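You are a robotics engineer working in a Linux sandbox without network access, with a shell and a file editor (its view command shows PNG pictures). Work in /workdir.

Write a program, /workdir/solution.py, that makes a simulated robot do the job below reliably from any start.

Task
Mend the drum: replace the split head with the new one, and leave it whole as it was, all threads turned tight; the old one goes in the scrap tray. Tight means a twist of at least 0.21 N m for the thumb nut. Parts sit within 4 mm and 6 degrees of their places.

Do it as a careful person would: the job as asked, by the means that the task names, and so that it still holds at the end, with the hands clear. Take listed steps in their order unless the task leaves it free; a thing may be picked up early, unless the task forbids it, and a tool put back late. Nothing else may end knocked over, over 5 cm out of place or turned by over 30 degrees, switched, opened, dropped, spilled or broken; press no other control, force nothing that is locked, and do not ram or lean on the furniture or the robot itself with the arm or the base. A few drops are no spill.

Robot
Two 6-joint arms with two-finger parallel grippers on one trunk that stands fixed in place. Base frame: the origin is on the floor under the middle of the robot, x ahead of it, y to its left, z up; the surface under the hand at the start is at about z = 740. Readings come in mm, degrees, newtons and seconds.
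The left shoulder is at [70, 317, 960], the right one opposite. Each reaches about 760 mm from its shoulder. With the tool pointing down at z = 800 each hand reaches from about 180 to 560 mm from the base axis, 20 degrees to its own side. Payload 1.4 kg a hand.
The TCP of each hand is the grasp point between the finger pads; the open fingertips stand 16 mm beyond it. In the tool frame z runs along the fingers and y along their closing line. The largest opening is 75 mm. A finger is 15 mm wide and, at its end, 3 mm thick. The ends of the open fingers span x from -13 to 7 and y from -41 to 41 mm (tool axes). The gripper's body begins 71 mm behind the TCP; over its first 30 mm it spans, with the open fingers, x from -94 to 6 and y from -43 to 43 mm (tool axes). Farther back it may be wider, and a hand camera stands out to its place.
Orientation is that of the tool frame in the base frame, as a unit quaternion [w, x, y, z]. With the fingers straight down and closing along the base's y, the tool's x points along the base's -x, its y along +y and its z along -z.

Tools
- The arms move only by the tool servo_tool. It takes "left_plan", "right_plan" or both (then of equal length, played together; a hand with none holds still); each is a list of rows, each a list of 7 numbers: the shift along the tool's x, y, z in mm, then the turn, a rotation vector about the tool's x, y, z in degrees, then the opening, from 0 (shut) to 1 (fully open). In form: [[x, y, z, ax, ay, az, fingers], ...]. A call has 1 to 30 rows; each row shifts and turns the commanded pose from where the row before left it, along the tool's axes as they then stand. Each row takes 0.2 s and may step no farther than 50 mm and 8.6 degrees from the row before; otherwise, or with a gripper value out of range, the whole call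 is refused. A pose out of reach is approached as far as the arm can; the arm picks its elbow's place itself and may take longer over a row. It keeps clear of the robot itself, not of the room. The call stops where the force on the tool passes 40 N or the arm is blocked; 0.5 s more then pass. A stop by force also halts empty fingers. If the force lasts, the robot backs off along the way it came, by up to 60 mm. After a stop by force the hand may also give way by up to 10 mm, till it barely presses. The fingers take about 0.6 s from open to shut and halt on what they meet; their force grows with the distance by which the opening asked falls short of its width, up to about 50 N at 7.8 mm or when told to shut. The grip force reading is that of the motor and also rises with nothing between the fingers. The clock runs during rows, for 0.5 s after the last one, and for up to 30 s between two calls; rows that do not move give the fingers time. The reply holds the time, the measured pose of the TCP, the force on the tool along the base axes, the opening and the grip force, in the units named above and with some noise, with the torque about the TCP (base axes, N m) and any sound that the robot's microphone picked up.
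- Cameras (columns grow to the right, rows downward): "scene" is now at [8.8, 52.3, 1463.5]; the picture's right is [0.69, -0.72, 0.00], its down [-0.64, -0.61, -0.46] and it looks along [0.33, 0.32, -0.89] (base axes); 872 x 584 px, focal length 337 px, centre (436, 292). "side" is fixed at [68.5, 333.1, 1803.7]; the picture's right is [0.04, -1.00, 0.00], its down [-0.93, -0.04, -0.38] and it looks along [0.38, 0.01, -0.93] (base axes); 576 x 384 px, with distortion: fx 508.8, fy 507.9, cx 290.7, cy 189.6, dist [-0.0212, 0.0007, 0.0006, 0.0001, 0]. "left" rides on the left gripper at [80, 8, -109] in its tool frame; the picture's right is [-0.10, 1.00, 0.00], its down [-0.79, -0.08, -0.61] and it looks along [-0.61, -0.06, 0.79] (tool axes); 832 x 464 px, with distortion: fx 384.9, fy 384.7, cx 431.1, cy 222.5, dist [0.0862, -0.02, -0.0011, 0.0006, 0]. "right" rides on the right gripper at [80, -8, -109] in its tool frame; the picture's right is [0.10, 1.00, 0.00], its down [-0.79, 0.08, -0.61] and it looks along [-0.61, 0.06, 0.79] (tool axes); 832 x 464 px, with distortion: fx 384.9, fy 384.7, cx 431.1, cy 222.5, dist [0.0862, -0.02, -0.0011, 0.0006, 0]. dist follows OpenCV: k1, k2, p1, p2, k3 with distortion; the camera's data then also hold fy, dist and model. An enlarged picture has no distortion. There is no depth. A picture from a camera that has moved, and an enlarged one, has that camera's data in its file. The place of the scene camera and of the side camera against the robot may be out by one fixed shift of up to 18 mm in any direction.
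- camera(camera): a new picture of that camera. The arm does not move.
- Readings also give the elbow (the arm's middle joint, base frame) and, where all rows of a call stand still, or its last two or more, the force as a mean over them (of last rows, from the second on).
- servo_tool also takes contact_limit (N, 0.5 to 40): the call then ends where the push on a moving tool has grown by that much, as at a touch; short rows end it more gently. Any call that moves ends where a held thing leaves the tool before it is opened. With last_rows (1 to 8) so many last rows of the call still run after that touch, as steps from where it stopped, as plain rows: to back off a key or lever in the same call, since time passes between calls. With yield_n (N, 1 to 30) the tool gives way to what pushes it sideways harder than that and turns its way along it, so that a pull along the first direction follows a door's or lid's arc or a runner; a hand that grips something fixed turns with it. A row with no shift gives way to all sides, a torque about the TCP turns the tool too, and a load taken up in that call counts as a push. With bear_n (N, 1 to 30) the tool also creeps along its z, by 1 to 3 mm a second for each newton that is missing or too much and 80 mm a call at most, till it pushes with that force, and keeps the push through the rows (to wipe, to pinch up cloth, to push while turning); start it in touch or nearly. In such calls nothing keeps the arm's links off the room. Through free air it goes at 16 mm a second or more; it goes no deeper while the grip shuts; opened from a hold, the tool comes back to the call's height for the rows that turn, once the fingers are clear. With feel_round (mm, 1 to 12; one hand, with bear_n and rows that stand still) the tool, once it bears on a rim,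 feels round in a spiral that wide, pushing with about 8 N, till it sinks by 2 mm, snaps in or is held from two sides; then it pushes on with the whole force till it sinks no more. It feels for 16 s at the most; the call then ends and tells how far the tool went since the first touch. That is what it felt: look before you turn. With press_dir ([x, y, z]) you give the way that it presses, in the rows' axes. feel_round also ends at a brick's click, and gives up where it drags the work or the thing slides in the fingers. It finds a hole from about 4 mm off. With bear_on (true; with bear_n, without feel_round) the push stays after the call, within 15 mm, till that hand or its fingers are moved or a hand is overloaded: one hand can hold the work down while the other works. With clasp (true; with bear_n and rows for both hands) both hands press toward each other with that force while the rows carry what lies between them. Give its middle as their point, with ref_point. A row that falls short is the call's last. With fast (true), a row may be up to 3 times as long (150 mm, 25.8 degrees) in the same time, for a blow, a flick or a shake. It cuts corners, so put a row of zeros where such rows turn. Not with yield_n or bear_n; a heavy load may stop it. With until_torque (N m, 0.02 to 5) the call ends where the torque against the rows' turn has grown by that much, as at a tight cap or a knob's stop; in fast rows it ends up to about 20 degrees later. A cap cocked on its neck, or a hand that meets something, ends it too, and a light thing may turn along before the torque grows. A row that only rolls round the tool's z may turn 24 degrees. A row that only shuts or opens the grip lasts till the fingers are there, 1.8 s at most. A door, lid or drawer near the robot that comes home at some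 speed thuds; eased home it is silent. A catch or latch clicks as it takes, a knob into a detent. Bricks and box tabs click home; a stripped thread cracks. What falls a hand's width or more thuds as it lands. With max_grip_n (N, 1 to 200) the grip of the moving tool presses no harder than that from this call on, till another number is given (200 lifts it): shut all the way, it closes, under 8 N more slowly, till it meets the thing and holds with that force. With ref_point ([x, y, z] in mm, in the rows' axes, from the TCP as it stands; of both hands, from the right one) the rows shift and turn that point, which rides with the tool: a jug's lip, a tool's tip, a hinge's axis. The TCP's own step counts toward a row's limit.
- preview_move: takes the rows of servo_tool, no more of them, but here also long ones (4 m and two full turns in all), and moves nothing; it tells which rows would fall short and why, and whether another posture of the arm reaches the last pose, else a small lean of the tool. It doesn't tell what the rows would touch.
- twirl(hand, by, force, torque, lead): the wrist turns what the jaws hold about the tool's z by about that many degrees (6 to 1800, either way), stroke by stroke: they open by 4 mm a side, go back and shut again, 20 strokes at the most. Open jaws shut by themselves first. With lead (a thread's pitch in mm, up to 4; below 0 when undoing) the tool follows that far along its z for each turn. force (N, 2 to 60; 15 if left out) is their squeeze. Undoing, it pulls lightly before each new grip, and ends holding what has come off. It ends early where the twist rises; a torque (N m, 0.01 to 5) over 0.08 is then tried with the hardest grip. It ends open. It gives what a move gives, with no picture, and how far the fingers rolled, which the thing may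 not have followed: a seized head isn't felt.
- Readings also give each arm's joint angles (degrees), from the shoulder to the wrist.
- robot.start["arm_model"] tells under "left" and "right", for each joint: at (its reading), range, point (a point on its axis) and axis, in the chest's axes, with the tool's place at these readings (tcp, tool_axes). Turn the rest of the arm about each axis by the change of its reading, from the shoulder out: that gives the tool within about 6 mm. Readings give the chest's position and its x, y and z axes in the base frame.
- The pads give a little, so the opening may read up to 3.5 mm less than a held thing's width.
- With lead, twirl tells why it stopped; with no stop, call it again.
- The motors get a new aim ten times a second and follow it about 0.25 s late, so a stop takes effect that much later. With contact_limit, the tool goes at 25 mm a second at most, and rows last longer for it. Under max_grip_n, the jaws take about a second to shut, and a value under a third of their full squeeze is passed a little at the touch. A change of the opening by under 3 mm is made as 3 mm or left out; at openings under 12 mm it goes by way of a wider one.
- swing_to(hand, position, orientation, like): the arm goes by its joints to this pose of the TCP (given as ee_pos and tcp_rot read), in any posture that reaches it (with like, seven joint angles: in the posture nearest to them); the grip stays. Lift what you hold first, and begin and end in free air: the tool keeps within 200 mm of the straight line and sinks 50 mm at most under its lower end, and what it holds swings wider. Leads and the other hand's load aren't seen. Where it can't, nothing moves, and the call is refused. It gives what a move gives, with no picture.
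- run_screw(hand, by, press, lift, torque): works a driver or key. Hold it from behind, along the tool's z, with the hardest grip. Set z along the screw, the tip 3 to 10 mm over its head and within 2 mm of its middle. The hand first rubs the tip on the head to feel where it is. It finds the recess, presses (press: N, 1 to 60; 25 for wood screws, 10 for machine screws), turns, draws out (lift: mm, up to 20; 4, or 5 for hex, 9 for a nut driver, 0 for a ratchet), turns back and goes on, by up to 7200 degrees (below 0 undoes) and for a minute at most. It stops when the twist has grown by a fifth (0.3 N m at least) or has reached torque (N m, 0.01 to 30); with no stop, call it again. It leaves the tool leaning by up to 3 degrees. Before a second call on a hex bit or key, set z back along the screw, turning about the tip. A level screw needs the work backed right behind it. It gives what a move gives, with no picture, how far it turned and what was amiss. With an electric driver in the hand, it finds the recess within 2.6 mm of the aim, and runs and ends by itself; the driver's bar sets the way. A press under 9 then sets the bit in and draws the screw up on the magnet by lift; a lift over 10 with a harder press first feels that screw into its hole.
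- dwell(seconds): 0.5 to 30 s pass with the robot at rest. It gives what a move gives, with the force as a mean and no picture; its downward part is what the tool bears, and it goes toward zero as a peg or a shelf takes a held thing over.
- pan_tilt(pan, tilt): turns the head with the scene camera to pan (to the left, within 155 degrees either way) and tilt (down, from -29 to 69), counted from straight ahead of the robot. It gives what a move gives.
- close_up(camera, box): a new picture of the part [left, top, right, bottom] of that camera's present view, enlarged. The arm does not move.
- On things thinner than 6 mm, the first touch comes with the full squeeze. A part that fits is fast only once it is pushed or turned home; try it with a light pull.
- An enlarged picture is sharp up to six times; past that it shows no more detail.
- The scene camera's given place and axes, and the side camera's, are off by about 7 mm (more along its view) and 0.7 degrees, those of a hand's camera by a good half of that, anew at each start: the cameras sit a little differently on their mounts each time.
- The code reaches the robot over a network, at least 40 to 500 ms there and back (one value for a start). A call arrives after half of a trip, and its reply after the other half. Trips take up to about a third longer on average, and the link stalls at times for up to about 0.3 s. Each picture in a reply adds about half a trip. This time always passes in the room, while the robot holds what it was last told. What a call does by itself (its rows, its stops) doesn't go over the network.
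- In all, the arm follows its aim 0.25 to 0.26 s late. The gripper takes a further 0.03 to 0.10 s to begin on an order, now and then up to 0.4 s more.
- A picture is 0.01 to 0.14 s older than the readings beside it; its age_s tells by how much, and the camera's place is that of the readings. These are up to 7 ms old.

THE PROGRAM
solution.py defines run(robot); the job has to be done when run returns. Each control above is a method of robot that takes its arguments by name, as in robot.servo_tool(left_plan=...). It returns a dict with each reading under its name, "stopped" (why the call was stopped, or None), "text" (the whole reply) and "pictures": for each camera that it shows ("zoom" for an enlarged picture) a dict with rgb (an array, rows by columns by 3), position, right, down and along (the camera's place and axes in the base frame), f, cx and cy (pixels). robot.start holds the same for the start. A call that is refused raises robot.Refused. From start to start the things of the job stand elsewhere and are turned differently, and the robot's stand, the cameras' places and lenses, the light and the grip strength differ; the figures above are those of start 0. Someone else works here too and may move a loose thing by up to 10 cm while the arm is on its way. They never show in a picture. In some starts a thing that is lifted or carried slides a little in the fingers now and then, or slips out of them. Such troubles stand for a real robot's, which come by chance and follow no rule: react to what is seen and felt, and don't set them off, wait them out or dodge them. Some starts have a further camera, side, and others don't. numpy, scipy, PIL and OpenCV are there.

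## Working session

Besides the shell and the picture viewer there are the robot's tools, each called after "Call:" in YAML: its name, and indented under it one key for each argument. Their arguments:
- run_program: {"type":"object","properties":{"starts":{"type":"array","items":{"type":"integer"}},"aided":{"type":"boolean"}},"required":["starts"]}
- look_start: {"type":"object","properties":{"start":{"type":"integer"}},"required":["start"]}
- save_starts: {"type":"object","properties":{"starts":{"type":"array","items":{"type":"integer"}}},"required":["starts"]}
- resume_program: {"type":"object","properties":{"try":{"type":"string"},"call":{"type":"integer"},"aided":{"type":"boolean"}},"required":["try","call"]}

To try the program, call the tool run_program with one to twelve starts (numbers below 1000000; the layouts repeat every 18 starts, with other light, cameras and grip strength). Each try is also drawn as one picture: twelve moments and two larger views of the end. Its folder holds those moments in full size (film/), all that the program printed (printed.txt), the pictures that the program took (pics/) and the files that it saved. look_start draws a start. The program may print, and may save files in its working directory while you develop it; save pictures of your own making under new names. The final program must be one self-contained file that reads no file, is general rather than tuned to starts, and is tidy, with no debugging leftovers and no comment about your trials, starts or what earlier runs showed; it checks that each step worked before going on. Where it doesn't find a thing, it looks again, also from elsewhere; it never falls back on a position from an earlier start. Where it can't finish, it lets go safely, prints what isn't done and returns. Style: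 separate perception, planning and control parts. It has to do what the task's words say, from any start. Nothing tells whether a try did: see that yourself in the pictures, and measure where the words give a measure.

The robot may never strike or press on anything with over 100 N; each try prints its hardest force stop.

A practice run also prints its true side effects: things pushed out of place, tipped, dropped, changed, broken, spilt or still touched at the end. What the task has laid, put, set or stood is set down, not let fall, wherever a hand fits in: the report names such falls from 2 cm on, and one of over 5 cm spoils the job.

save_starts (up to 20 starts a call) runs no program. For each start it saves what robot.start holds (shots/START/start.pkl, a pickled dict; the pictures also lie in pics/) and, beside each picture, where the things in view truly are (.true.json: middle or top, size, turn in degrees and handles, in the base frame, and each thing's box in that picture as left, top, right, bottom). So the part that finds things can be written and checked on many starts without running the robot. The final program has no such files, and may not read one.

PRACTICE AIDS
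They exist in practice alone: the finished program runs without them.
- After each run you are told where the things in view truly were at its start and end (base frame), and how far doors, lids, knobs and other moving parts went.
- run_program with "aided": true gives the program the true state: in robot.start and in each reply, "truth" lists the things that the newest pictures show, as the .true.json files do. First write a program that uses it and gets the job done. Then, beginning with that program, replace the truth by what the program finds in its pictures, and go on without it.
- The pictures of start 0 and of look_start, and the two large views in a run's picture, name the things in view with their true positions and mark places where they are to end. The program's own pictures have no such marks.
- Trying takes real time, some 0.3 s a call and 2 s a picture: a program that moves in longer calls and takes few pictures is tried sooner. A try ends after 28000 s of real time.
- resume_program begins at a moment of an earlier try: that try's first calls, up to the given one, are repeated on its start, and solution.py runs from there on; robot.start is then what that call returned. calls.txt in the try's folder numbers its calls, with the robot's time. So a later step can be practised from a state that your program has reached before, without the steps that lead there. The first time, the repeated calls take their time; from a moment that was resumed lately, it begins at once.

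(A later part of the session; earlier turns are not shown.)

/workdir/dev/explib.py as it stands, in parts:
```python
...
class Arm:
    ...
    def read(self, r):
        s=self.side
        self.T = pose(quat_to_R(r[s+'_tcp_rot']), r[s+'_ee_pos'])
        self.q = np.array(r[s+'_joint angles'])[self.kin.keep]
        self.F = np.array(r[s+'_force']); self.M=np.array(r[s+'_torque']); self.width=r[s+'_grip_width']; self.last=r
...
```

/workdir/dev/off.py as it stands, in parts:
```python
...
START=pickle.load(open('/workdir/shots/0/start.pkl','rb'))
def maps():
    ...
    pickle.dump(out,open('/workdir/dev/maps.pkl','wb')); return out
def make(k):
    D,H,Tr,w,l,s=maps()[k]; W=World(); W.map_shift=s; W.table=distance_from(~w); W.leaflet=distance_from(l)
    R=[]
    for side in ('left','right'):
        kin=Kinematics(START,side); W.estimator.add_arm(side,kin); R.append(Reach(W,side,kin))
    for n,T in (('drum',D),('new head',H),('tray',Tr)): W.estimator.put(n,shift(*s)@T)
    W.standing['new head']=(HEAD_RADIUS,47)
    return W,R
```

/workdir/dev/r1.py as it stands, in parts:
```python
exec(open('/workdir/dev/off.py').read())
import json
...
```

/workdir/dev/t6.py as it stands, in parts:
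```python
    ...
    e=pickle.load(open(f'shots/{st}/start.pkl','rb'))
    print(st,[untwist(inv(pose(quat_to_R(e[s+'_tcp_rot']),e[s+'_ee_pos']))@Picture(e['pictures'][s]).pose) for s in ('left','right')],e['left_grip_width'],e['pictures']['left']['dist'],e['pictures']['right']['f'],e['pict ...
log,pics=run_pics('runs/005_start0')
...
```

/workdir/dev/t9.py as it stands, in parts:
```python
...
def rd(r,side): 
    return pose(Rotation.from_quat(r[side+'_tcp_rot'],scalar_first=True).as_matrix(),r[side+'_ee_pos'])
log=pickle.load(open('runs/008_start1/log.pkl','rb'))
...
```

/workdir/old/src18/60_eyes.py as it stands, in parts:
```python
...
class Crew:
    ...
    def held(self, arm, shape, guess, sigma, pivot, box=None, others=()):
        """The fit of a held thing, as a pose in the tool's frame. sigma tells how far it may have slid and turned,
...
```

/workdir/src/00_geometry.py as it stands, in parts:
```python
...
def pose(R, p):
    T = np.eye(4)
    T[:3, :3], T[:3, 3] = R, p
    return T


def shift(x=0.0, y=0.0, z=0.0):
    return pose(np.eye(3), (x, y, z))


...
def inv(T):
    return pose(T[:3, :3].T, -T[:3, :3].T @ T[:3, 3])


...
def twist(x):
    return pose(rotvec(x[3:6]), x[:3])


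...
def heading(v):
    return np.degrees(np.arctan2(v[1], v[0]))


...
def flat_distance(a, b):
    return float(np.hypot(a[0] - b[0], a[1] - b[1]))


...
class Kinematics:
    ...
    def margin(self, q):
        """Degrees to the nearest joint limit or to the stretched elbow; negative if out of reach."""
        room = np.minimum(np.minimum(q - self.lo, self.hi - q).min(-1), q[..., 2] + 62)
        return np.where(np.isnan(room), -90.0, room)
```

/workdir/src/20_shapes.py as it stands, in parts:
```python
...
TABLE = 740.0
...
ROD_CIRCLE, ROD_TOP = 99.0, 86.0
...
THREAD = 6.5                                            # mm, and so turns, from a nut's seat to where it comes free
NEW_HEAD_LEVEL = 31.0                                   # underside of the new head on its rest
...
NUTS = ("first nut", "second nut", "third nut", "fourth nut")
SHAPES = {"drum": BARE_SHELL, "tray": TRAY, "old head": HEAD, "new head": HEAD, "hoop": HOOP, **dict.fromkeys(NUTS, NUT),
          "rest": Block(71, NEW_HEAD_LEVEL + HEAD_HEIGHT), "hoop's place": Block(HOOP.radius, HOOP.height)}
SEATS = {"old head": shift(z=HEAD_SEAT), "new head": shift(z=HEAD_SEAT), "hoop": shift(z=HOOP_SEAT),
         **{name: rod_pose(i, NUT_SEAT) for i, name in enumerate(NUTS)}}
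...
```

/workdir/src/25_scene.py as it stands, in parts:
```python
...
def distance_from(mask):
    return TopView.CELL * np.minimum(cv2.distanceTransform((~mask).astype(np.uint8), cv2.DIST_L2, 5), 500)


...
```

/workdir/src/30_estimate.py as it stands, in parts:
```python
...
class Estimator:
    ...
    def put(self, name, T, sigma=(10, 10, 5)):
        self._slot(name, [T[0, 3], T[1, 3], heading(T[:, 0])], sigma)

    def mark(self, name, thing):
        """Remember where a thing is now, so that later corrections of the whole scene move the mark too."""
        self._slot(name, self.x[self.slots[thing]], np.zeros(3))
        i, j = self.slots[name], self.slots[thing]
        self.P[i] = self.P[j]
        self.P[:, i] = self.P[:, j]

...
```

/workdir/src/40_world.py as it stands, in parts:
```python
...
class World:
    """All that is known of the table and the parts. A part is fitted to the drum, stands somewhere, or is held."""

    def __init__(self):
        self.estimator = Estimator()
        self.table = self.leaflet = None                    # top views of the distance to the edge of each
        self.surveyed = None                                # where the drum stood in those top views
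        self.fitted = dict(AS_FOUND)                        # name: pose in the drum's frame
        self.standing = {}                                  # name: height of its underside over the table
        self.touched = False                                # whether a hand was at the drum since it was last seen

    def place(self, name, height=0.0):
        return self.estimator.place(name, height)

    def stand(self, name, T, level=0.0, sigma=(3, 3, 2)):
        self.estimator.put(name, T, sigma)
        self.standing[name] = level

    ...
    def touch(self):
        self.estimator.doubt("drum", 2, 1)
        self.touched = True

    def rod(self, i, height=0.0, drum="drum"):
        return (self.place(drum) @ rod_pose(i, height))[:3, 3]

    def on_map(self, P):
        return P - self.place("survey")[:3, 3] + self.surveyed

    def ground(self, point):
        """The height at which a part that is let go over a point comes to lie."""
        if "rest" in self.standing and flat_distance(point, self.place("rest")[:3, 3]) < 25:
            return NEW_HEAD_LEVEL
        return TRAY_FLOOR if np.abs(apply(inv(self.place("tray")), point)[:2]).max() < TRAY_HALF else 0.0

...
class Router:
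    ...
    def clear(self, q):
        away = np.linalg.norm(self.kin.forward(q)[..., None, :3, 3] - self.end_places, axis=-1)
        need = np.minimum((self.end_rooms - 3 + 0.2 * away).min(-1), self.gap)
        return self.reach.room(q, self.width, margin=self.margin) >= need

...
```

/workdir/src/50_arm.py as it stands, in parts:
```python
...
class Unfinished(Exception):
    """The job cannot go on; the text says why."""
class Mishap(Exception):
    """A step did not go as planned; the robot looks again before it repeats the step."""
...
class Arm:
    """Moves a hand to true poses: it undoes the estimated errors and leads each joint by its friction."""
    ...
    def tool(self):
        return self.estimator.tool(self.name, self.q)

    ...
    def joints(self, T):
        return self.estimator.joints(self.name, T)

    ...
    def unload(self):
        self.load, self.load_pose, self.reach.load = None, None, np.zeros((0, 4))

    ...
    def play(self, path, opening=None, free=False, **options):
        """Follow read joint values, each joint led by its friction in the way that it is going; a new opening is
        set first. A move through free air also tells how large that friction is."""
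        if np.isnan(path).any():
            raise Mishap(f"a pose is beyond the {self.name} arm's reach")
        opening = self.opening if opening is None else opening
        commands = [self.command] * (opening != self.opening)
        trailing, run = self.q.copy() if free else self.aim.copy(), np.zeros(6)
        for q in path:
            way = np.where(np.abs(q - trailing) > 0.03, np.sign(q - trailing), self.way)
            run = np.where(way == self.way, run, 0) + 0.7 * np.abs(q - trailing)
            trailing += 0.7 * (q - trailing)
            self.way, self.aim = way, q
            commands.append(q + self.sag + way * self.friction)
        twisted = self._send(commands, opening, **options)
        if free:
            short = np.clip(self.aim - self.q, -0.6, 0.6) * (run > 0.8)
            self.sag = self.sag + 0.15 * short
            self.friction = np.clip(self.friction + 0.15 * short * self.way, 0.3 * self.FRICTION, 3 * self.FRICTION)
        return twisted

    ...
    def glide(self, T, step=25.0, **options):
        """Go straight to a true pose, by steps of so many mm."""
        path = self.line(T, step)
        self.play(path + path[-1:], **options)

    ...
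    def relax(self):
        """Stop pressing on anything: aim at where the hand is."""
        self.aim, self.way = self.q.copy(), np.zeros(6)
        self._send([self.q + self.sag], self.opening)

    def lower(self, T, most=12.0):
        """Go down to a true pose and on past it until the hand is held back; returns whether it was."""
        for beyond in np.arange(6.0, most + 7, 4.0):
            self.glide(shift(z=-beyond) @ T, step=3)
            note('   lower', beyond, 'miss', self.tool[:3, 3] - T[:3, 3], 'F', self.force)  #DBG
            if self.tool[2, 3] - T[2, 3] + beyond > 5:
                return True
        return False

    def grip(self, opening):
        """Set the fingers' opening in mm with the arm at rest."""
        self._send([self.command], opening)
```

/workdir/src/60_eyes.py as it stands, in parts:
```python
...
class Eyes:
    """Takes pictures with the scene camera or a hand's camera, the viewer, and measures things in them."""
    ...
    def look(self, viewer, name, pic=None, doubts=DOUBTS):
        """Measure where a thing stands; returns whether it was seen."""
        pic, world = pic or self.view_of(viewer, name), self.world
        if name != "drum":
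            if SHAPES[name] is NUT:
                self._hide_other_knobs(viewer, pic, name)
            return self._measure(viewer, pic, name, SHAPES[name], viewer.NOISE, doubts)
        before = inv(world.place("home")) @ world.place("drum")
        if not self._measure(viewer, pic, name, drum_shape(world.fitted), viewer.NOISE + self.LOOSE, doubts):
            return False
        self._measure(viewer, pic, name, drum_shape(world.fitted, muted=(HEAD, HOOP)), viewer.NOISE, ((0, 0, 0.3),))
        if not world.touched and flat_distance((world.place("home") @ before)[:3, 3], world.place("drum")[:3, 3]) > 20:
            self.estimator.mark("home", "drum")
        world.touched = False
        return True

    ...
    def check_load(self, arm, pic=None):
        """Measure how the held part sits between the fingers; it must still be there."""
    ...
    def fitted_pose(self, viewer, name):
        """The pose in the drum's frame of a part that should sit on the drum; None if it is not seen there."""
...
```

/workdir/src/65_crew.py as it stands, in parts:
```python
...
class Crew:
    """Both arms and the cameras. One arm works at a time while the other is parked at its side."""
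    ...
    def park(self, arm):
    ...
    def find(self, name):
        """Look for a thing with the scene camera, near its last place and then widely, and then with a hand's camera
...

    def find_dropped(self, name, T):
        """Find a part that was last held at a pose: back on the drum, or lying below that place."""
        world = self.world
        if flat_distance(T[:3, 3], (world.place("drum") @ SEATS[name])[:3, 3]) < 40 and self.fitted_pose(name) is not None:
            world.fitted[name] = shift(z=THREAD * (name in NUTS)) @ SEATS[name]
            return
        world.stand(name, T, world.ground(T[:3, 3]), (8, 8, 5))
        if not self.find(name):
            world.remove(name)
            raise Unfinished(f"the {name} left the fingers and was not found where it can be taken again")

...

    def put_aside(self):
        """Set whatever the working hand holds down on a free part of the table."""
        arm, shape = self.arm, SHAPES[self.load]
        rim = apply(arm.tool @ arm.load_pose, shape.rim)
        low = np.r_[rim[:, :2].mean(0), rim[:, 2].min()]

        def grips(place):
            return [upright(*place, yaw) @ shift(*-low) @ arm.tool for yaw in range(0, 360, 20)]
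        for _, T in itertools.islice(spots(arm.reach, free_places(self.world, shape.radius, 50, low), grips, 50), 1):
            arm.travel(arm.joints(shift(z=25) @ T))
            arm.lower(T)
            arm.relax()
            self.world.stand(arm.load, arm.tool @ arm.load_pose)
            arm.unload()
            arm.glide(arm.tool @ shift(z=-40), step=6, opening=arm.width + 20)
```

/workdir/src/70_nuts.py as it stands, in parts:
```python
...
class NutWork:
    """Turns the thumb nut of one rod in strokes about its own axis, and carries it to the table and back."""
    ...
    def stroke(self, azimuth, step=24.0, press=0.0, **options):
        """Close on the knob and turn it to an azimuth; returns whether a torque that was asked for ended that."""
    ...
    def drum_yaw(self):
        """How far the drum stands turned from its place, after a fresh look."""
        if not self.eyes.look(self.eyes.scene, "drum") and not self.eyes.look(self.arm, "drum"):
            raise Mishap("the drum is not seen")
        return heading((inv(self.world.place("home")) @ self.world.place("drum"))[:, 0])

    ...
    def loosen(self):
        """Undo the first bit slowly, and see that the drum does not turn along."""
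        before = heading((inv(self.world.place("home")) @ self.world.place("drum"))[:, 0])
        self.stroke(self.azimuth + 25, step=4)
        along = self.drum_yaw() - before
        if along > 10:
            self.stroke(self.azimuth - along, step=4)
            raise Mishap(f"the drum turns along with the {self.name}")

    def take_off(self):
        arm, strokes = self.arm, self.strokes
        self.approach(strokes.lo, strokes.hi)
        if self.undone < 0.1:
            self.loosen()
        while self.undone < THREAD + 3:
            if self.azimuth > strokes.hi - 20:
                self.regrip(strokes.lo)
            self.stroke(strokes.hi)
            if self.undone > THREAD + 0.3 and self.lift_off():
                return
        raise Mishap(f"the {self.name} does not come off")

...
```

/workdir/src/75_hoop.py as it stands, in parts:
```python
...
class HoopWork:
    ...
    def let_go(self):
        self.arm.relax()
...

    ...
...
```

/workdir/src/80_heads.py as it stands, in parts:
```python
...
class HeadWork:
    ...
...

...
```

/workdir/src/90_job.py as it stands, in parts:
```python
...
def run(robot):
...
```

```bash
        place, T = next(spots(arm.reach, places, grips, 60), (None, None))
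        if place is None:
            raise Mishap(f"there is no place for the {self.name}")
        note('  spot', place)  #DBG
        arm.travel(arm.joints(shift(z=20) @ T))
        self.eyes.check_load(arm)
        if not arm.lower(self.carry_pose(place, heading(T[:, 1]) - 90)):
            raise Mishap(f"the {self.name} did not meet the table")
        arm.relax()
        world.stand(self.name, arm.tool @ arm.load_pose, sigma=(2, 2, 1))
        arm.unload()
        arm.grip(33)
        arm.glide(shift(z=30) @ arm.tool, step=10, opening=55)
        self.eyes.confirm(arm, self.name)

    # --- on

    def pick_up(self):
        arm, world, lean = self.arm, self.world, self.strokes.lean
        azimuth = plan_pick(world, arm.reach, self.name, lean)
        if azimuth is None:
            raise Mishap(f"the {self.name} is out of reach")
        level = world.standing[self.name]
        arm.travel(arm.joints(nut_grip(world.place(self.name, level + 30)[:3, 3], azimuth, lean)), 55)
        self.eyes.confirm(arm, self.name)
        T = nut_grip(world.place(self.name, level)[:3, 3], azimuth, lean)
        arm.glide(T, step=8, free=True)
        note('   pick miss', arm.miss(T))  #DBG
        if np.linalg.norm(arm.miss(T)) > 8:
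            raise Mishap(f"the fingers did not get round the {self.name}")
        held = shift(y=arm.miss(T)[1]) @ inv(arm.tool) @ world.place(self.name, level)
        arm.grip(33)
        arm.hold(self.name, held)
        world.remove(self.name)
        arm.glide(shift(z=30) @ arm.tool, step=10, opening=self.FIRM, free=True)
        self.eyes.check_load(arm)

    def slip_on(self):
        """Lower the held nut over its rod."""
        arm, world, azimuth = self.arm, self.world, self.strokes.middle
        arm.travel(arm.joints(self.carry_pose(world.rod(self.i, ROD_TOP + 28), azimuth)))
        self.eyes.confirm(arm, "drum")
        lead = np.zeros(3)
        for attempt in range(8):
            arm.glide(self.carry_pose(world.rod(self.i, ROD_TOP + 26) + lead, azimuth), step=6)
            self.eyes.look(arm, "drum")
            tip = self.eyes.rod_tip(arm, self.i)

            def miss():
                return apply(arm.tool, arm.load_pose[:3, 3]) - tip
            for _ in range(3):
                T = self.carry_pose(tip + lead, azimuth)
                arm.glide(shift(z=-5) @ T, step=4)
                landing = miss()
                if landing[2] > -2.5:
                    arm.wind(shift(z=-5) @ T, 0, 1.5 + 0.2 * attempt, 2)
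                arm.glide(shift(z=-12) @ T, step=4)
                world.touch()
                note('INSERT', attempt, lead, 'landing', landing, 'miss', miss(), 'F', arm.force)  #DBG
                if miss()[2] < -4.5:
                    break
                lead = lead - landing * [0.7, 0.7, 0]
                arm.glide(shift(z=12) @ T, step=6)
            self.eyes.check_load(arm)
            if miss()[2] < -4.5 and np.hypot(*miss()[:2]) < 5:
                arm.relax()
                arm.unload()
                world.fitted[self.name], self.azimuth = rod_pose(self.i, NUT_SEAT + THREAD), azimuth
                return
        raise Mishap(f"the {self.name} does not go over its rod")

    def run_down(self):
        """Spin the nut down to a little above its seat."""
        strokes = self.strokes
        if flat_distance(self.arm.tool[:3, 3], self.world.rod(self.i)) < 20:
            self.swing(strokes.lo)
            self.regrip(strokes.hi)
        else:
            self.approach(strokes.hi, strokes.lo)
        while self.undone > 1.05:
            if self.azimuth < strokes.lo + 20:
                self.regrip(strokes.hi)
            goal = max(strokes.lo, self.azimuth - 360 * (self.undone - 0.95))
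            press = 2.5 if self.undone > THREAD - 1 else 1.0
            if self.stroke(goal, press=press, until_torque=self.SNUG) and self.draw_up():
                break
        self.swing(self.azimuth)

    def draw_up(self):
        """Turn a nut that has met its seat on in small steps, until it turns no more or the drum begins to turn
        with it; returns False if the twist was not that of the seat."""
        before, twists = self.drum_yaw(), []
        for _ in range(8):
            if self.azimuth < self.strokes.lo + 8:
                self.regrip(self.strokes.hi)
            self.stroke(self.azimuth - 6, step=4)
            twists.append(self.arm.torque[2])
            note('   twist', twists[-1], tr(self))  #DBG
            if max(twists[-2:]) < 0.15 and len(twists) > 1:
                return False
            if twists[-1] > 0.45 or (twists[-1] > 0.15 and self.drum_yaw() < before - 1.5):
                break
        if max(twists) < self.SNUG:
            return False
        self.world.fitted[self.name] = SEATS[self.name]
        return True

    def tighten(self):
        strokes = self.strokes
        self.approach(strokes.hi, strokes.lo)
        for _ in range(int(360 * (THREAD + 2) / 50)):
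            if self.azimuth < strokes.lo + 20:
                self.regrip(strokes.hi)
            before = self.drum_yaw() if self.world.touched else heading((inv(self.world.place("home")) @ self.world.place("drum"))[:, 0])
            twisted = self.stroke(max(strokes.lo, self.azimuth - 55), step=6, press=1.0, until_torque=self.SNUG)
            if (twisted or self.drum_yaw() < before - 6) and self.draw_up():
                self.swing(self.azimuth)
                return
        raise Mishap(f"the {self.name} does not get tight")
E
cat > src/75_hoop.py <<'E'


# ======================================================================================
# The job: the hoop
# ======================================================================================

class HoopWork:
    """Carries the hoop by a pinch on its wall."""

    def __init__(self, crew, side):
        self.crew, self.world, self.eyes = crew, crew.world, crew.eyes
        self.arm = crew.take_arm(side)

    def take(self, grip):
        """Pinch the hoop where it lies, on the drum or on the table, and lift it."""
        arm, world = self.arm, self.world
        name, level = ("drum", HOOP_SEAT) if "hoop" in world.fitted else ("hoop", world.standing["hoop"])
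        arm.travel(arm.joints(shift(z=35) @ world.place(name, level) @ grip), HOOP_CLEAR)
        self.eyes.confirm(arm, name)
        hoop = world.place(name, level)
        arm.glide(hoop @ grip, step=6, free=True)
        miss = arm.miss(hoop @ grip)
        note('   hoop miss', miss)  #DBG
        if np.linalg.norm(miss) > 8:
            raise Mishap("the fingers did not get round the hoop's wall")
        arm.hold("hoop", shift(y=miss[1]) @ inv(arm.tool) @ hoop)
        world.remove("hoop")
        arm.glide(shift(z=38) @ arm.tool, step=4, opening=0, free=True)
        self.eyes.check_load(arm)
        if name == "drum":
            world.touch()

    def let_go(self):
        self.arm.relax()
        self.arm.unload()
        self.arm.glide(shift(z=40) @ self.arm.tool, step=10, opening=HOOP_CLEAR)

    def set_down(self, spot):
        arm = self.arm
        arm.travel(arm.joints(shift(z=25) @ spot @ inv(arm.load_pose)))
        self.eyes.check_load(arm)
        if not arm.lower(spot @ inv(arm.load_pose)):
            raise Mishap("the hoop did not meet the table")
        self.world.stand("hoop", arm.tool @ arm.load_pose)
        self.let_go()
        self.eyes.confirm(arm, "hoop")

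    def measure(self, quarter):
        """The held hoop's pose in the drum's frame, and where each of its holes is against the foot of its rod."""
        arm = self.arm
        if arm.width < 1 or not self.eyes.sight(arm):
            self.eyes.check_load(arm)
            self.eyes.look(arm, "drum")
        off = inv(self.world.place("drum") @ quarter) @ arm.tool @ arm.load_pose
        return off, np.array([(off @ rod_pose(i) - rod_pose(i))[:3, 3] for i in range(4)])

    def put_on(self, quarter):
        """Thread the four ears over the rods."""
        arm, world, lead = self.arm, self.world, np.eye(4)

        def goal(height):
            return world.place("drum", height) @ quarter @ lead @ inv(arm.load_pose)

        self.eyes.look(self.eyes.scene, "drum")
        arm.travel(arm.joints(goal(ROD_TOP + 25)))
        self.eyes.check_load(arm)
        self.measure(quarter)
        for attempt in range(12):
            arm.glide(goal(ROD_TOP + 8), step=3)
            off, holes = self.measure(quarter)
            note('HOVER', attempt, holes.ravel())  #DBG
            if np.linalg.norm(holes[:, :2], axis=1).max() < 1.6 + 0.15 * attempt:
                arm.glide(goal(ROD_TOP - 3), step=2)
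                arm.wind(goal(ROD_TOP - 3), ROD_TOP - HOOP_SEAT + 1, 1.5 + 0.1 * attempt, 2)
                world.touch()
                holes = self.measure(quarter)[1]
                note('DOWN', attempt, holes.ravel(), arm.force)  #DBG
                if holes[:, 2].max() < ROD_TOP - 8 and holes[:, 2].mean() < HOOP_SEAT + 5:
                    world.fitted["hoop"] = SEATS["hoop"]
                    self.let_go()
                    return
            lead = lead @ upright(-0.6 * off[0, 3], -0.6 * off[1, 3], 0, -0.6 * heading(off[:, 0]))
            arm.glide(goal(ROD_TOP + 25), step=6)
        raise Mishap("the hoop does not go over the rods")
E
cat > src/80_heads.py <<'E'


# ======================================================================================
# The job: the heads
# ======================================================================================

class HeadWork:
    """Carries a head by its edge, with the hand coming from the side."""

    def __init__(self, crew, name, source, target):
        self.world, self.eyes, self.name = crew.world, crew.eyes, name
        if crew.load:
            roll = 90 if crew.arm.load_pose[1, 2] * tool_turn(0, 90, 90)[2, 1] > 0 else -90
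            self.taking = self.leaving = plan_side_grip(self.world, crew.arm.reach, roll, target)[1]
        else:
            _, self.taking, self.leaving = plan_head_move(self.world, crew.reaches, source, target)
        if self.leaving is None:
            raise Mishap(f"no arm can carry the {name} from the {source} to the {target}")
        fresh = self.leaving.side not in crew.calibrated
        self.arm = crew.take_arm(self.leaving.side)
        if fresh:
            _, *grips = plan_head_move(self.world, [self.arm.reach], source, target)
            self.taking, self.leaving = grips if grips[1] else (self.taking, self.leaving)
        note('HEAD', source, self.taking.side, self.taking.roll, self.taking.azimuth, self.taking.pitch, self.leaving.azimuth, self.leaving.pitch, 't', self.arm.reply['t'])  #DBG

    def enter(self, name, level, depth):
        """Bring the open fingers round the head's edge; returns where that edge is."""
        arm, grip = self.arm, self.taking

        def edge():
            return grip.edge(self.world.place(name, level)[:3, 3])
        arm.travel(arm.joints(grip.pose(edge() + 25 * UP, -25, HEAD_CLEAR)), HEAD_CLEAR)
        self.eyes.confirm(arm, name)
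        arm.glide(grip.pose(edge() - 4 * UP, -20, HEAD_CLEAR), step=6, free=True)
        self.eyes.look(arm, name, doubts=Eyes.DOUBTS[:2])
        T = grip.pose(edge() - 4 * UP, depth, HEAD_CLEAR)
        arm.glide(T, step=4)
        note('   enter miss', arm.miss(T), arm.force)  #DBG
        if np.linalg.norm(arm.miss(T)) > 9:
            raise Mishap(f"the fingers did not get round the {self.name}")
        return edge()

    def lift(self, depth, rise, step):
        """Close on the head, which then lies flat between the pads, and raise it."""
        arm, flat = self.arm, SideGrip(self.arm.name, self.taking.roll, 0, 0)
        arm.hold(self.name, inv(flat.pose(flat.edge(np.zeros(3)), depth, HEAD_HEIGHT)))
        self.world.remove(self.name)
        arm.glide(shift(z=rise) @ arm.tool, step=step, opening=0, free=True)
        self.eyes.check_load(arm)

    def take_from_shell(self):
        self.enter("drum", HEAD_SEAT, SHALLOW - 2)
        self.world.touch()
        self.lift(SHALLOW, 160 * np.sin(np.radians(self.taking.pitch)) + 30, 5)

    def take_from_rest(self):
        arm, world, grip = self.arm, self.world, self.taking
        q = plan_view(arm.reach, arm.mount, world.place(self.name, 40)[:3, 3], 0, 280, 40)
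        if q is not None:
            arm.travel(q, Arm.FULL_WIDTH)
            self.eyes.confirm(arm, self.name)
        edge = self.enter(self.name, NEW_HEAD_LEVEL, DEEP)
        arm.glide(grip.pose(edge + 135 * np.sin(np.radians(grip.pitch)) * UP, DEEP, HEAD_HEIGHT), step=4)
        world.stand("rest", world.place(self.name))
        self.lift(DEEP, 45, 8)

    def open(self):
        """Let the held head down on the lower finger."""
        self.arm.unload()
        self.arm.grip(24)
        self.arm.grip(HEAD_CLEAR)

    def leave_in_tray(self):
        """Stand the far edge on the tray's floor, then lower the near edge on the lower finger."""
        arm, world, grip = self.arm, self.world, self.leaving

        def touching():
            T = grip.pose(tray_edge(world, grip), SHALLOW, HEAD_HEIGHT)
            return shift(z=TABLE + TRAY_FLOOR - apply(T @ arm.load_pose, HEAD.rim)[:, 2].min()) @ T
        self.eyes.look(self.eyes.scene, "tray")
        arm.travel(arm.joints(shift(z=35) @ touching()))
        self.eyes.check_load(arm)
        self.eyes.confirm(arm, "tray")
        arm.glide(shift(z=-5) @ touching(), step=5)
        edge, rises = tray_edge(world, grip), np.arange(10.0, 30, 3)
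        self.open()
        free = arm.reach.ease([grip.pose(edge + rise * UP, SHALLOW, HEAD_CLEAR) for rise in rises], HEAD_CLEAR) > 3
        rise = rises[np.argmax(free)] if free.any() else rises[-1]
        world.stand(self.name, shift(*(edge + HEAD_RADIUS * grip.ahead)), TRAY_FLOOR, (8, 8, 1))
        arm.glide(grip.pose(edge + rise * UP, SHALLOW, HEAD_CLEAR), step=5)
        arm.glide(grip.pose(edge + (rise + 4) * UP, -12, HEAD_CLEAR), step=4)
        arm.glide(grip.pose(edge + 70 * UP, -12, HEAD_CLEAR), step=10)

    def lay_on_shell(self):
        """Hook the far side of the collar over the shell, then let the near side down on the lower finger."""
        arm, world, grip = self.arm, self.world, self.leaving

        def hooking(beyond, above):
            """The tool pose that has the collar's far lip so far beyond and above the shell's far rim."""
            lying = grip.turn @ arm.load_pose
            lip = apply(lying, SHELL_RADIUS * unit((grip.ahead @ lying[:3, :3]) * [1, 1, 0]))
            return shift(*(world.place("drum", SHELL_TOP + above)[:3, 3] + (SHELL_RADIUS + beyond) * grip.ahead - lip)) @ grip.turn
        self.eyes.look(self.eyes.scene, "drum")
        arm.travel(arm.joints(hooking(4, 35)))
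        for above in (10, -10):
            self.eyes.check_load(arm)
            self.eyes.look(arm, "drum", doubts=Eyes.DOUBTS[:2])
            self.eyes.sight(arm)
            arm.glide(hooking(4, above), step=4)
        arm.glide(hooking(-1, -11), step=2)
        world.touch()
        world.fitted[self.name] = SEATS[self.name]
        self.open()
        edge = grip.edge(world.place("drum", HEAD_SEAT)[:3, 3])
        over_rim = SHELL_TOP - HEAD_SEAT + 6
        for rise, depth, step in ((over_rim + DEEP * np.sin(np.radians(grip.pitch)), DEEP, 4), (over_rim, 4, 3), (-3, 4, 3),
                                  (-3, -20, 5), (30, -25, 10)):
            arm.glide(grip.pose(edge + rise * UP, depth, HEAD_CLEAR), step=step)
E
cat > src/90_job.py <<'E'


# ======================================================================================
# The job as a whole
# ======================================================================================

class Job:
    """The steps of the repair. Each one starts from what the world holds, so it can be repeated after a mishap."""

    TRIES = 7

    def __init__(self, robot):
        self.crew = Crew(robot)
        self.world = self.crew.world
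        self.tight = set()
        self.steps = [("find the parts", self.crew.survey),
                      ("take the thumb nuts off", self.remove_nuts),
                      ("take the hoop off", self.remove_hoop),
                      ("put the split head in the scrap tray", self.scrap_old_head),
                      ("lay the new head on the shell", self.fit_new_head),
                      ("put the hoop back", self.fit_hoop),
                      ("put the thumb nuts back", self.fit_nuts),
                      ("tighten the thumb nuts", self.tighten_nuts),
                      ("check the drum", self.check)]

    def nut_order(self, rods, crosswise=False):
        crew = self.crew
        order = plan_nut_order(self.world, [arm.reach for arm in crew.arms.values()], crew.arm and crew.arm.name, rods, crosswise)
        return sorted(order, key=lambda i: NUTS[i] != crew.load)

    def remove_nuts(self):
        crew, world = self.crew, self.world
        rods = self.nut_order([i for i, name in enumerate(NUTS) if name not in world.standing])
        world.remove("hoop's place")
        reaches = [arm.reach for arm in crew.arms.values()]
        plan = plan_hoop(world, reaches, crew.eye)
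        if plan:
            world.stand("hoop's place", plan[2])
        keep_out = head_room(world, reaches)
        for i in rods:
            work = NutWork(crew, i)
            if NUTS[i] in world.fitted:
                work.take_off()
            work.set_down(keep_out)
        world.remove("hoop's place")

    def remove_hoop(self):
        crew, world = self.crew, self.world
        spot = None
        if "hoop" in world.fitted:
            plan = plan_hoop(world, crew.reaches, crew.eye)
            if plan is None:
                raise Mishap("no arm can carry the hoop to a free place")
            side, grip, spot = plan
            HoopWork(crew, side).take(grip)
        if crew.load:
            if spot is None:
                spot = next(hoop_spots(world, crew.arm.reach, inv(crew.arm.load_pose)), None)
            if spot is None:
                raise Mishap("there is no place for the hoop")
            HoopWork(crew, crew.arm.name).set_down(spot)

    def scrap_old_head(self):
        crew, world = self.crew, self.world
        if "old head" not in world.standing:
            work = HeadWork(crew, "old head", "drum", "tray")
            if not crew.load:
                work.take_from_shell()
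            work.leave_in_tray()
        crew.park(crew.arm)
        if not crew.find("old head") or world.ground(world.place("old head")[:3, 3]) != TRAY_FLOOR:
            raise Unfinished("the split head is not seen in the scrap tray")

    def sits_well(self, name, tilt):
        """Whether a part that should be on the drum lies level on its seat."""
        T = self.crew.fitted_pose(name)
        if T is None:
            self.world.remove(name)
            self.crew.find_dropped(name, self.world.place("drum") @ SEATS[name])
            return False
        return tilt_of(T) < tilt and np.linalg.norm(T[:3, 3] - SEATS[name][:3, 3]) < 5

    def fit_new_head(self):
        crew, world = self.crew, self.world
        for _ in range(4):
            if "new head" in world.fitted and self.sits_well("new head", 2.5):
                return
            if world.standing.get("new head", NEW_HEAD_LEVEL) != NEW_HEAD_LEVEL:
                raise Unfinished("the new head lies where no finger gets under it")
            on_shell = "new head" in world.fitted
            work = HeadWork(crew, "new head", "drum" if on_shell else "rest", "drum")
            if on_shell:
                work.take_from_shell()
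            elif not crew.load:
                work.take_from_rest()
            work.lay_on_shell()
        raise Mishap("the new head does not lie level on the shell")

    def fit_hoop(self):
        crew, world = self.crew, self.world
        for _ in range(4):
            if "hoop" in world.fitted and self.sits_well("hoop", 2.0):
                return
            if not crew.load:
                plan = plan_hoop_take(world, crew.reaches, crew.eye)
                if plan is None:
                    raise Mishap("no arm can carry the hoop to the drum")
                HoopWork(crew, plan[0]).take(plan[1])
            quarter = plan_hoop_quarter(world, crew.arm.reach, inv(crew.arm.load_pose), crew.eye)
            HoopWork(crew, crew.arm.name).put_on(quarter)
        raise Mishap("the hoop does not lie level on the head")

    def fit_nuts(self):
        world = self.world
        rods = [i for i, name in enumerate(NUTS) if name not in world.fitted or world.fitted[name][2, 3] > NUT_SEAT + 1.1]
        for i in self.nut_order(rods):
            work = NutWork(self.crew, i)
            if NUTS[i] in world.standing:
                work.pick_up()
            if self.crew.load:
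                work.slip_on()
            work.run_down()

    def tighten_nuts(self):
        for i in self.nut_order(sorted(set(range(4)) - self.tight), crosswise=True):
            NutWork(self.crew, i).tighten()
            self.tight.add(i)

    def check(self):
        crew, world = self.crew, self.world
        for name in world.fitted:
            T = crew.fitted_pose(name) if name != "new head" else SEATS[name]
            if T is None or np.linalg.norm(T[:3, 3] - SEATS[name][:3, 3]) > 5:
                raise Unfinished(f"the {name} is not seen on its seat")
        astray = inv(world.place("home")) @ world.place("drum")
        note('astray', astray[:2, 3], heading(astray[:, 0]))  #DBG
        if np.hypot(*astray[:2, 3]) > 45 or abs(heading(astray[:, 0])) > 28:
            raise Unfinished("the drum has crept from its place")

    def persist(self, step):
        """Carry a step out, looking again and repeating it after each mishap."""
        trouble = None
        for _ in range(self.TRIES):
            try:
                if trouble:
                    self.crew.recover()
                return step()
            except Mishap as mishap:
                trouble = str(mishap)
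                print(f"Trying again: {trouble}")
                trace()  #DBG
        raise Unfinished(trouble)

    def withdraw(self):
        """Set down what is held and take the hands clear, as far as that can be done."""
        crew = self.crew
        for _ in range(3):
            try:
                if crew.load:
                    crew.put_aside()
                if crew.arm and not crew.load:
                    crew.arm.grip(min(crew.arm.width + 16, Arm.FULL_WIDTH))
                    crew.park(crew.arm)
                return
            except Mishap as mishap:
                print(f"While withdrawing: {mishap}")

    def do(self):
        while self.steps:
            try:
                checkpoint(self)  #DBG
                self.persist(self.steps[0][1])
            except Unfinished as reason:
                self.withdraw()
                print(f"Stopped because {reason}. Not done: {', '.join(text for text, _ in self.steps)}.")
                return
            del self.steps[0]
        self.withdraw()
        print("The drum is mended.")


def run(robot):
    Job(robot).do()
E
python3 - <<'E'
p='/workdir/src/45_plans.py'
s=open(p).read()
a=s.index('def plan_hoop_return('); b=s.index('# --- the heads')
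s=s[:a]+'''def quarter_merits(world, reach, grips, eye):
    """The merit of each grip for each quarter turn of the hoop on the drum; its former turn is preferred."""
    drum = world.place("drum", HOOP_SEAT)
    return np.array([hoop_merit(world, reach, drum @ quarter @ grips, eye) - 8 * (k > 0) for k, quarter in enumerate(QUARTERS)])


def plan_hoop_quarter(world, reach, grip, eye):
    return QUARTERS[quarter_merits(world, reach, grip[None], eye).argmax()]


def plan_hoop_take(world, reaches, eye):
    """(side, grip) for taking the hoop from where it lies in order to put it on the drum; None if no arm can."""
    if "hoop" in world.fitted:
        hoop, ignore = world.place("drum", HOOP_SEAT), FITTED
    else:
        hoop, ignore = world.place("hoop", world.standing["hoop"]), ("table", "hoop")
    options = []
    for reach, lean in itertools.product(reaches, (0, 15, 30)):
        grips = hoop_grips(lean)
        ease = hoop_ease(reach, hoop @ grips, ignore)
        merit = quarter_merits(world, reach, grips, eye).max(0) + np.minimum(ease, 10) - np.arange(len(grips)) / 16
        merit[ease < 3] = -np.inf
        options.append((merit.max() - lean / 3, reach.side, grips[merit.argmax()]))
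    best = max(options, key=lambda option: option[0])
    note('  hoop take', best[0], best[1])  #DBG
    return best[1:] if best[0] > -np.inf else None


'''+s[b:]
open(p,'w').write(s)
E
cat > dev/lib4.py <<'E'


# ---- development only
import pickle as _pickle, time as _time, traceback as _tb, copyreg as _copyreg
np.set_printoptions(precision=2, suppress=True, linewidth=220)
LOG=[]; _notes=open('notes.txt','w'); SPENT={}
def note(*a): print(*a,file=_notes,flush=True)
def trace(): note('MISHAP #',Logged.count,' < '.join(f'{f.name}' for f in _tb.extract_tb(__import__('sys').exc_info()[2])[:0:-1]),'|',__import__('sys').exc_info()[1])
class Logged:
    count=0; truth=None; time=0
    def __init__(self, robot):
        self._r=robot; self.start=robot.start; self.Refused=robot.Refused; self.t0=_time.time(); Logged.truth=robot.start.get('truth')
        LOG.append(('start',{}, self._strip(robot.start)))
    def _strip(self,r):
        o={k:v for k,v in r.items() if k!='pictures'}
        o['pictures']={c:{a:b for a,b in p.items() if a!='rgb'} for c,p in r.get('pictures',{}).items()}
        return o
    def __getattr__(self,name):
        f=getattr(self._r,name)
        def g(**kw):
            t=_time.time(); r=f(**kw); Logged.count+=1; s=SPENT.setdefault(name,[0,0]); s[0]+=1; s[1]+=_time.time()-t
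            LOG.append((name,kw,self._strip(r))); Logged.time=r.get('t',Logged.time)
            Logged.truth=r.get('truth',Logged.truth)
            extra=[l for l in r['text'].split('\n') if not l.startswith(('left_','right_','t:','chest','head pan','left joints','right joints'))]
            if name not in ('camera','close_up') and (extra or r.get('stopped')): note('   #',Logged.count,name,str(extra or r.get('stopped'))[:150])
            return r
        return g
def draw(pic,shape,T,others=(),img=None,col=None):
    if img is None: img=np.ascontiguousarray(pic.rgb[...,::-1]).copy()
    rows,px,n,s=visible_edges(pic,shape,T,others)
    cols=[(0,0,255),(0,255,0),(255,0,0),(255,0,255),(255,255,0),(0,160,255)]
    for r,p in zip(rows,px):
        cv2.circle(img,tuple(np.rint(p*16).astype(int)),12,col or cols[int(r[9])%6],-1,cv2.LINE_AA,4)
    return img
def overlay(tag,pic,shape,T,others=()): cv2.imwrite(f'o{Logged.count:04d}{tag}.jpg',draw(pic,shape,T,others),[1,70])
TRUE={'drum':'small drum shell','hoop':'drum hoop','tray':'scrap tray','old head':'split head',**dict.fromkeys(NUTS,'thumb nut')}
def truth_of(name,near=None):
    t=Logged.truth
    if t is None: return ''
    ts=[x for x in (t['things'] if isinstance(t,dict) else t) if x['name']==TRUE.get(name,name) and 'centre' in x]
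    if not ts: return ''
    x=min(ts,key=lambda n:flat_distance(n['centre'],near)) if near is not None else ts[0]
    return 'true %s %d %d'%([int(v) for v in x['centre']],x['yaw'],x['tilt'])
def tr(work): return truth_of(work.name,work.arm.tool[:3,3])+' '+truth_of('drum')
def seen(eyes,viewer,name,pic,shape,fit,others,mm,level,noise):
    W=eyes.world; P=W.place(name); guess=inv(W.estimator.camera(viewer))@W.place(name,level); d=untwist(inv(guess)@fit.T)
    core=name=='drum' and mm==0
    note('  core' if core else ' look '+name,viewer.name[0],mm,'#',Logged.count,'sup %.2f n %d sur %.0f'%(fit.support,fit.count,fit.surprise),'d',d[[0,1,2,5]].round(1),*(() if core else ('est',P[:2,3].round(1),'%.1f'%heading(P[:,0]),truth_of(name,P[:3,3]))))
    if not core and (mm>1 or fit.support<0.36 or viewer.name=='scene' or name!='drum' or Logged.count%4==0): overlay('' if mm<1 else '_%d'%mm,pic,shape,fit.T,others)
def held(eyes,arm,pic,centred,fit,pivot):
    T=arm.mount@fit.T@shift(*-pivot)@arm.load_pose; c=apply(arm.tool@T,[0,0,SHAPES[arm.load].height/2])
    note(' held',arm.load,'#',Logged.count,'sup %.2f n %d'%(fit.support,fit.count),'moved',untwist(shift(*-pivot)@T@inv(arm.load_pose)@shift(*pivot)).round(1),'tilt %.1f'%tilt_of(arm.tool@T),'w',arm.width,'est',c.round(1),truth_of(arm.load,c))
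    overlay('h',pic,centred,fit.T)
def sighted(eyes,arm,pic,guess,fit,others):
    W=eyes.world; T=inv(W.place('drum'))@W.estimator.camera(eyes.scene)@fit.T; c=(W.place('drum')@T)[:3,3]-W.place('drum')[:3,3]
    note(' sight',arm.load,'#',Logged.count,'sup %.2f n %d'%(fit.support,fit.count),'moved',untwist(inv(guess)@fit.T).round(1),'rel',c.round(1),'yaw %.1f tilt %.1f'%(heading(T[:,0]),tilt_of(T)),truth_of(arm.load),truth_of('drum'))
    overlay('s',pic,SHAPES[arm.load],fit.T,others)
def checkpoint(job,name=None):
    name=name or str(9-len(job.steps))
    class P(_pickle.Pickler):
        def persistent_id(self,o):
            if isinstance(o,Logged): return 'robot'
            if isinstance(o,type) and globals().get(o.__name__) is o and o.__module__==Crew.__module__: return 'C:'+o.__name__
        def reducer_override(self,o):
            if isinstance(o,Picture): return (_copyreg._reconstructor,(type(o),object,None),{k:v for k,v in o.__dict__.items() if k not in ('rgb','tone','blocked')})
            if type(o).__module__==Crew.__module__ and not isinstance(o,type): return (_copyreg._reconstructor,(type(o),object,None),{k:({a:b for a,b in v.items() if a!='pictures'} if k=='reply' else v) for k,v in o.__dict__.items()})
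            return NotImplemented
    with open(f'ck_{name}.pkl','wb') as f: P(f).dump((Logged.count,job.crew,job.tight,len(job.steps)))
    note('CHECKPOINT',name,Logged.count,job.steps[0][0],'t',Logged.time,'real %.0f'%(_time.time()-job.crew.robot.t0))
def restore(robot,path):
    class U(_pickle.Unpickler):
        def persistent_load(self,i): return robot if i=='robot' else globals()[i[2:]]
    Logged.count,crew,tight,left=U(open(path,'rb')).load()
    global Crew
    C=Crew; Crew=lambda r: crew
    try: job=Job(robot)
    finally: Crew=C
    job.tight=tight; job.steps=job.steps[len(job.steps)-left:]
    return job
def run(robot):
    robot=Logged(robot)
    try: main(robot)
    except BaseException:
        note(_tb.format_exc()); raise
    finally: _pickle.dump(LOG,open('log.pkl','wb')); note('END t',Logged.time,'real %.0f cpu %.0f'%(_time.time()-robot.t0,_time.process_time()),{k:(a,round(b)) for k,(a,b) in SPENT.items()})
def main(robot): Job(robot).do()
E
bash build.sh dev/lib4.py && python3 -m pyflakes solution.py 2>/dev/null | head; echo ok
```

```text
ok
```

```bash
cd /workdir && python3 - <<'E'
def sub(path, old, new, count=1):
    s=open(path).read()
    assert s.count(old)>=1, (path, old[:60])
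    open(path,'w').write(s.replace(old,new,count))
p='src/40_world.py'
sub(p,'''    def on_map(self, P):''','''    def astray(self):
        """The drum's pose against the place where it belongs."""
        return inv(self.place("home")) @ self.place("drum")

    def on_map(self, P):''')
sub(p,'''        self.touched = False   ''','''        self.lost = {}                                      # name: pose at which it was last held
        self.touched = False   ''')
sub(p,"A part is fitted to the drum, stands somewhere, or is held.","A part is fitted to the drum, stands somewhere, is held or is lost.")
sub('src/60_eyes.py','before = inv(world.place("home")) @ world.place("drum")','before = world.astray()')
sub('src/60_eyes.py','flat_distance((world.place("home") @ before)[:3, 3], world.place("drum")[:3, 3]) > 20','flat_distance(before[:3, 3], world.astray()[:3, 3]) > 20')
sub('src/90_job.py','astray = inv(world.place("home")) @ world.place("drum")','astray = world.astray()')
p='src/70_nuts.py'
sub(p,'''        """How far the drum stands turned from its place, after a fresh look."""
        if not self.eyes.look(self.eyes.scene, "drum") and not self.eyes.look(self.arm, "drum"):
            raise Mishap("the drum is not seen")
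        return heading((inv(self.world.place("home")) @ self.world.place("drum"))[:, 0])''','''        """How far the drum stands turned from its place; it is looked at again if it has been touched."""
        if self.world.touched and not any(self.eyes.look(viewer, "drum") for viewer in (self.eyes.scene, self.arm)):
            raise Mishap("the drum is not seen")
        return heading(self.world.astray()[:, 0])''')
sub(p,'before = heading((inv(self.world.place("home")) @ self.world.place("drum"))[:, 0])\n        self.stroke(self.azimuth + 25','before = self.drum_yaw()\n        self.stroke(self.azimuth + 25')
sub(p,'before = self.drum_yaw() if self.world.touched else heading((inv(self.world.place("home")) @ self.world.place("drum"))[:, 0])','before = self.drum_yaw()')
sub(p,'''            self.stroke(strokes.hi)
''','''            self.stroke(min(strokes.hi, self.azimuth + max(360 * (THREAD + 0.35 - self.undone), 60)))
''')
p='src/50_arm.py'
sub(p,'commands = [self.command] * (opening != self.opening)','commands = [self.command] * (2 if opening < self.opening else int(opening > self.opening))')
sub(p,'''    def lower(self, T''','''    def back_off(self):
        """Raise what is held a little; or open the empty fingers and draw them back."""
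        if self.load:
            goals = [shift(z=np.clip(TABLE + 170 - self.tool[2, 3], 10, 40)) @ self.tool]
        else:
            self.grip(min(self.width + 16, self.FULL_WIDTH))
            goals = [self.tool @ shift(z=-30), shift(z=30) @ self.tool] * bool(self.tool[2, 3] < TABLE + 200)
        for T in goals:
            if self.kin.margin(self.joints(T)) > 0:
                self.glide(T, step=6)
                return

    def lower(self, T''')
p='src/65_crew.py'
s=open(p).read()
a=s.index('    def find_dropped('); b=s.index('    def put_aside(')
s=s[:a]+'''    def find_lost(self, name):
        """Find a part that has left the fingers: back on the drum, or lying below the place where it was held."""
        world, T = self.world, self.world.lost[name]
        if flat_distance(T[:3, 3], (world.place("drum") @ SEATS[name])[:3, 3]) < 40 and self.fitted_pose(name) is not None:
            world.fitted[name] = shift(z=THREAD * (name in NUTS)) @ SEATS[name]
        else:
            world.stand(name, T, world.ground(T[:3, 3]), (8, 8, 5))
            if not self.find(name):
                raise Unfinished(f"the {name} left the fingers and was not found where it can be taken again")
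        del world.lost[name]

    def recover(self):
        """Back away from whatever went wrong and look at everything again."""
        arm, world = self.arm, self.world
        world.touch()
        arm.relax()
        if arm.load and arm.width < arm.opening + 1:
            world.lost[arm.load] = arm.tool @ arm.load_pose
            arm.unload()
        arm.back_off()
        if not arm.load:
            self.park(arm)
        for name in ("drum", "tray", *world.standing):
            if not isinstance(SHAPES[name], Block):
                self.find(name)
        for name in list(world.lost):
            self.find_lost(name)

'''+s[b:]
s=s.replace('''            arm.glide(arm.tool @ shift(z=-40), step=6, opening=arm.width + 20)
''','')
open(p,'w').write(s)
p='src/90_job.py'
sub(p,'''            self.crew.find_dropped(name, self.world.place("drum") @ SEATS[name])
            return False''','''            self.world.lost[name] = self.world.place("drum") @ SEATS[name]
            raise Mishap(f"the {name} is not seen on the drum")''')
sub(p,"                if trouble:\n","                if trouble and self.crew.arm:\n")
sub(p,"crew.arm.grip(min(crew.arm.width + 16, Arm.FULL_WIDTH))","crew.arm.back_off()")
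p='src/75_hoop.py'
sub(p,'''                    self.let_go()
                    return
''','''                    self.let_go()
                    return
''')
sub(p,'''        self.eyes.check_load(arm)
        self.measure(quarter)
        for attempt in range(12):
            arm.glide''','''        self.eyes.check_load(arm)
        for attempt in range(12):
            self.measure(quarter)
            arm.glide''')
E
cat > dev/mock.py <<'E'
# offline dry run: perfect arm, no pictures
import sys
exec(open('/workdir/dev/off.py').read())
N=[]
def note(*a): N.append(' '.join(str(x) for x in a))
def tr(*a): return ''
def trace():
    import traceback; note('MISHAP',' < '.join(f.name for f in traceback.extract_tb(sys.exc_info()[2])[:0:-1]),sys.exc_info()[1])
def checkpoint(job): note('CK',job.steps[0][0],job.crew.robot.t)
def print(*a): note('PRINT',*a)
class Logged: count=0
class Mock:
    class Refused(Exception): pass
    def __init__(s): s.start=START; s.r=dict(START); s.r['stopped']=None; s.r['text']=''; s.t=0
    def servo_tool(s,left_plan=None,right_plan=None,**kw):
        side,rows=('left',left_plan) if left_plan else ('right',right_plan)
        T=pose(Rotation.from_quat(s.r[side+'_tcp_rot'],scalar_first=True).as_matrix(),s.r[side+'_ee_pos'])
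        for r in rows: T=T@twist(np.array(r[:6]))
        s.t+=0.2*len(rows)+0.9
        s.r=dict(s.r); s.r[side+'_ee_pos']=T[:3,3]; s.r[side+'_tcp_rot']=Rotation.from_matrix(T[:3,:3]).as_quat(scalar_first=True); s.r[side+'_grip_width']=rows[-1][6]*75+(4 if rows[-1][6]<0.33 else 0); s.r['t']=round(s.t); s.r[side+'_torque']=[0,0,0.5]
        return s.r
def survey(self):
    D,H,Tr,w,l,s=maps()[LAYOUT]; W=self.world
    for a in self.arms.values(): self.park(a)
    W.table,W.leaflet,W.surveyed=distance_from(~w),distance_from(l),D[:3,3]
    W.estimator.put('drum',shift(*s)@D); W.estimator.put('tray',shift(*s)@Tr); W.stand('new head',shift(*s)@H,NEW_HEAD_LEVEL)
    W.estimator.mark('home','drum'); W.estimator.mark('survey','drum')
Crew.survey=survey
Crew.calibrate=lambda self,arm: self.calibrated.add(arm.name)
Eyes.look=Eyes.sight=lambda *a,**k: True
Eyes.check_load=Eyes.view=Eyes.view_of=lambda *a,**k: None
Eyes.rod_tip=lambda self,arm,i: self.world.rod(i,ROD_TOP)
Eyes.fitted_pose=lambda self,v,name: SEATS[name]
Arm.FRICTION=Arm.FRICTION*1e-3
Arm.lower=lambda self,T,*a,**k: (self.glide(T),True)[1]
_stroke=NutWork.stroke
NutWork.stroke=lambda self,*a,**k: (_stroke(self,*a,**k),'until_torque' in k and self.undone<0.5)[1]
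_play=Arm.play
def play(self,path,*a,**k):
    m=self.kin.margin(np.array(path)).min()
    if m<1: note('MARGIN',round(m,1),sys._getframe(2).f_code.co_name)
    return _play(self,path,*a,**k)
Arm.play=play
for LAYOUT in [int(a) for a in sys.argv[1:]] or sorted(maps()):
    N.clear(); t=time.time(); robot=Mock()
    try: run(robot)
    except Exception as e:
        import traceback; N.append('ERROR '+traceback.format_exc()[-700:])
    keep=[]
    for i,l in enumerate(N):
        if l.startswith(('MARGIN','ERROR','MISHAP','PRINT Stop','  hoop take')) or l.startswith('   route') and (float(l.split()[-1])>10 or 'None' in l): keep.append(l.strip()[:900 if 'ERROR' in l else 110]+(' @%d'%i if 'route' in l else ''))
    sys.stdout.write(f"{LAYOUT} t {round(robot.t)} cpu {time.time()-t:.0f} "+''.join(l.split()[2][0] for l in N if l.startswith(('NUT','HEAD')))+' '+' | '.join(keep[:8])+'\n')
    open(f'/tmp/mock{LAYOUT}.txt','w').write('\n'.join(N))
E
python3 - <<'E'
s=open('/workdir/dev/off.py').read()
open('/workdir/dev/off.py','w').write(s[:s.index('def make(k)')])
E
cat > dev/mockall.sh <<'E'
cd /workdir; export OMP_NUM_THREADS=1 OPENBLAS_NUM_THREADS=1; (python3 dev/mock.py 0 2 4 6 8 10 13 15 17 > /tmp/a.txt &  python3 dev/mock.py 1 3 5 7 9 12 14 16 > /tmp/b.txt; wait); cat /tmp/a.txt /tmp/b.txt | cut -c1-1000
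E
time python3 dev/mock.py 0 1
```

```text
0 t 1259 cpu 15 llllrlllllllll hoop take 23.8125 left
1 t 1377 cpu 28 lllrllrllllllr hoop take 18.658653846153847 right
real	0m44.001s
user	0m42.632s
sys	0m0.235s
```

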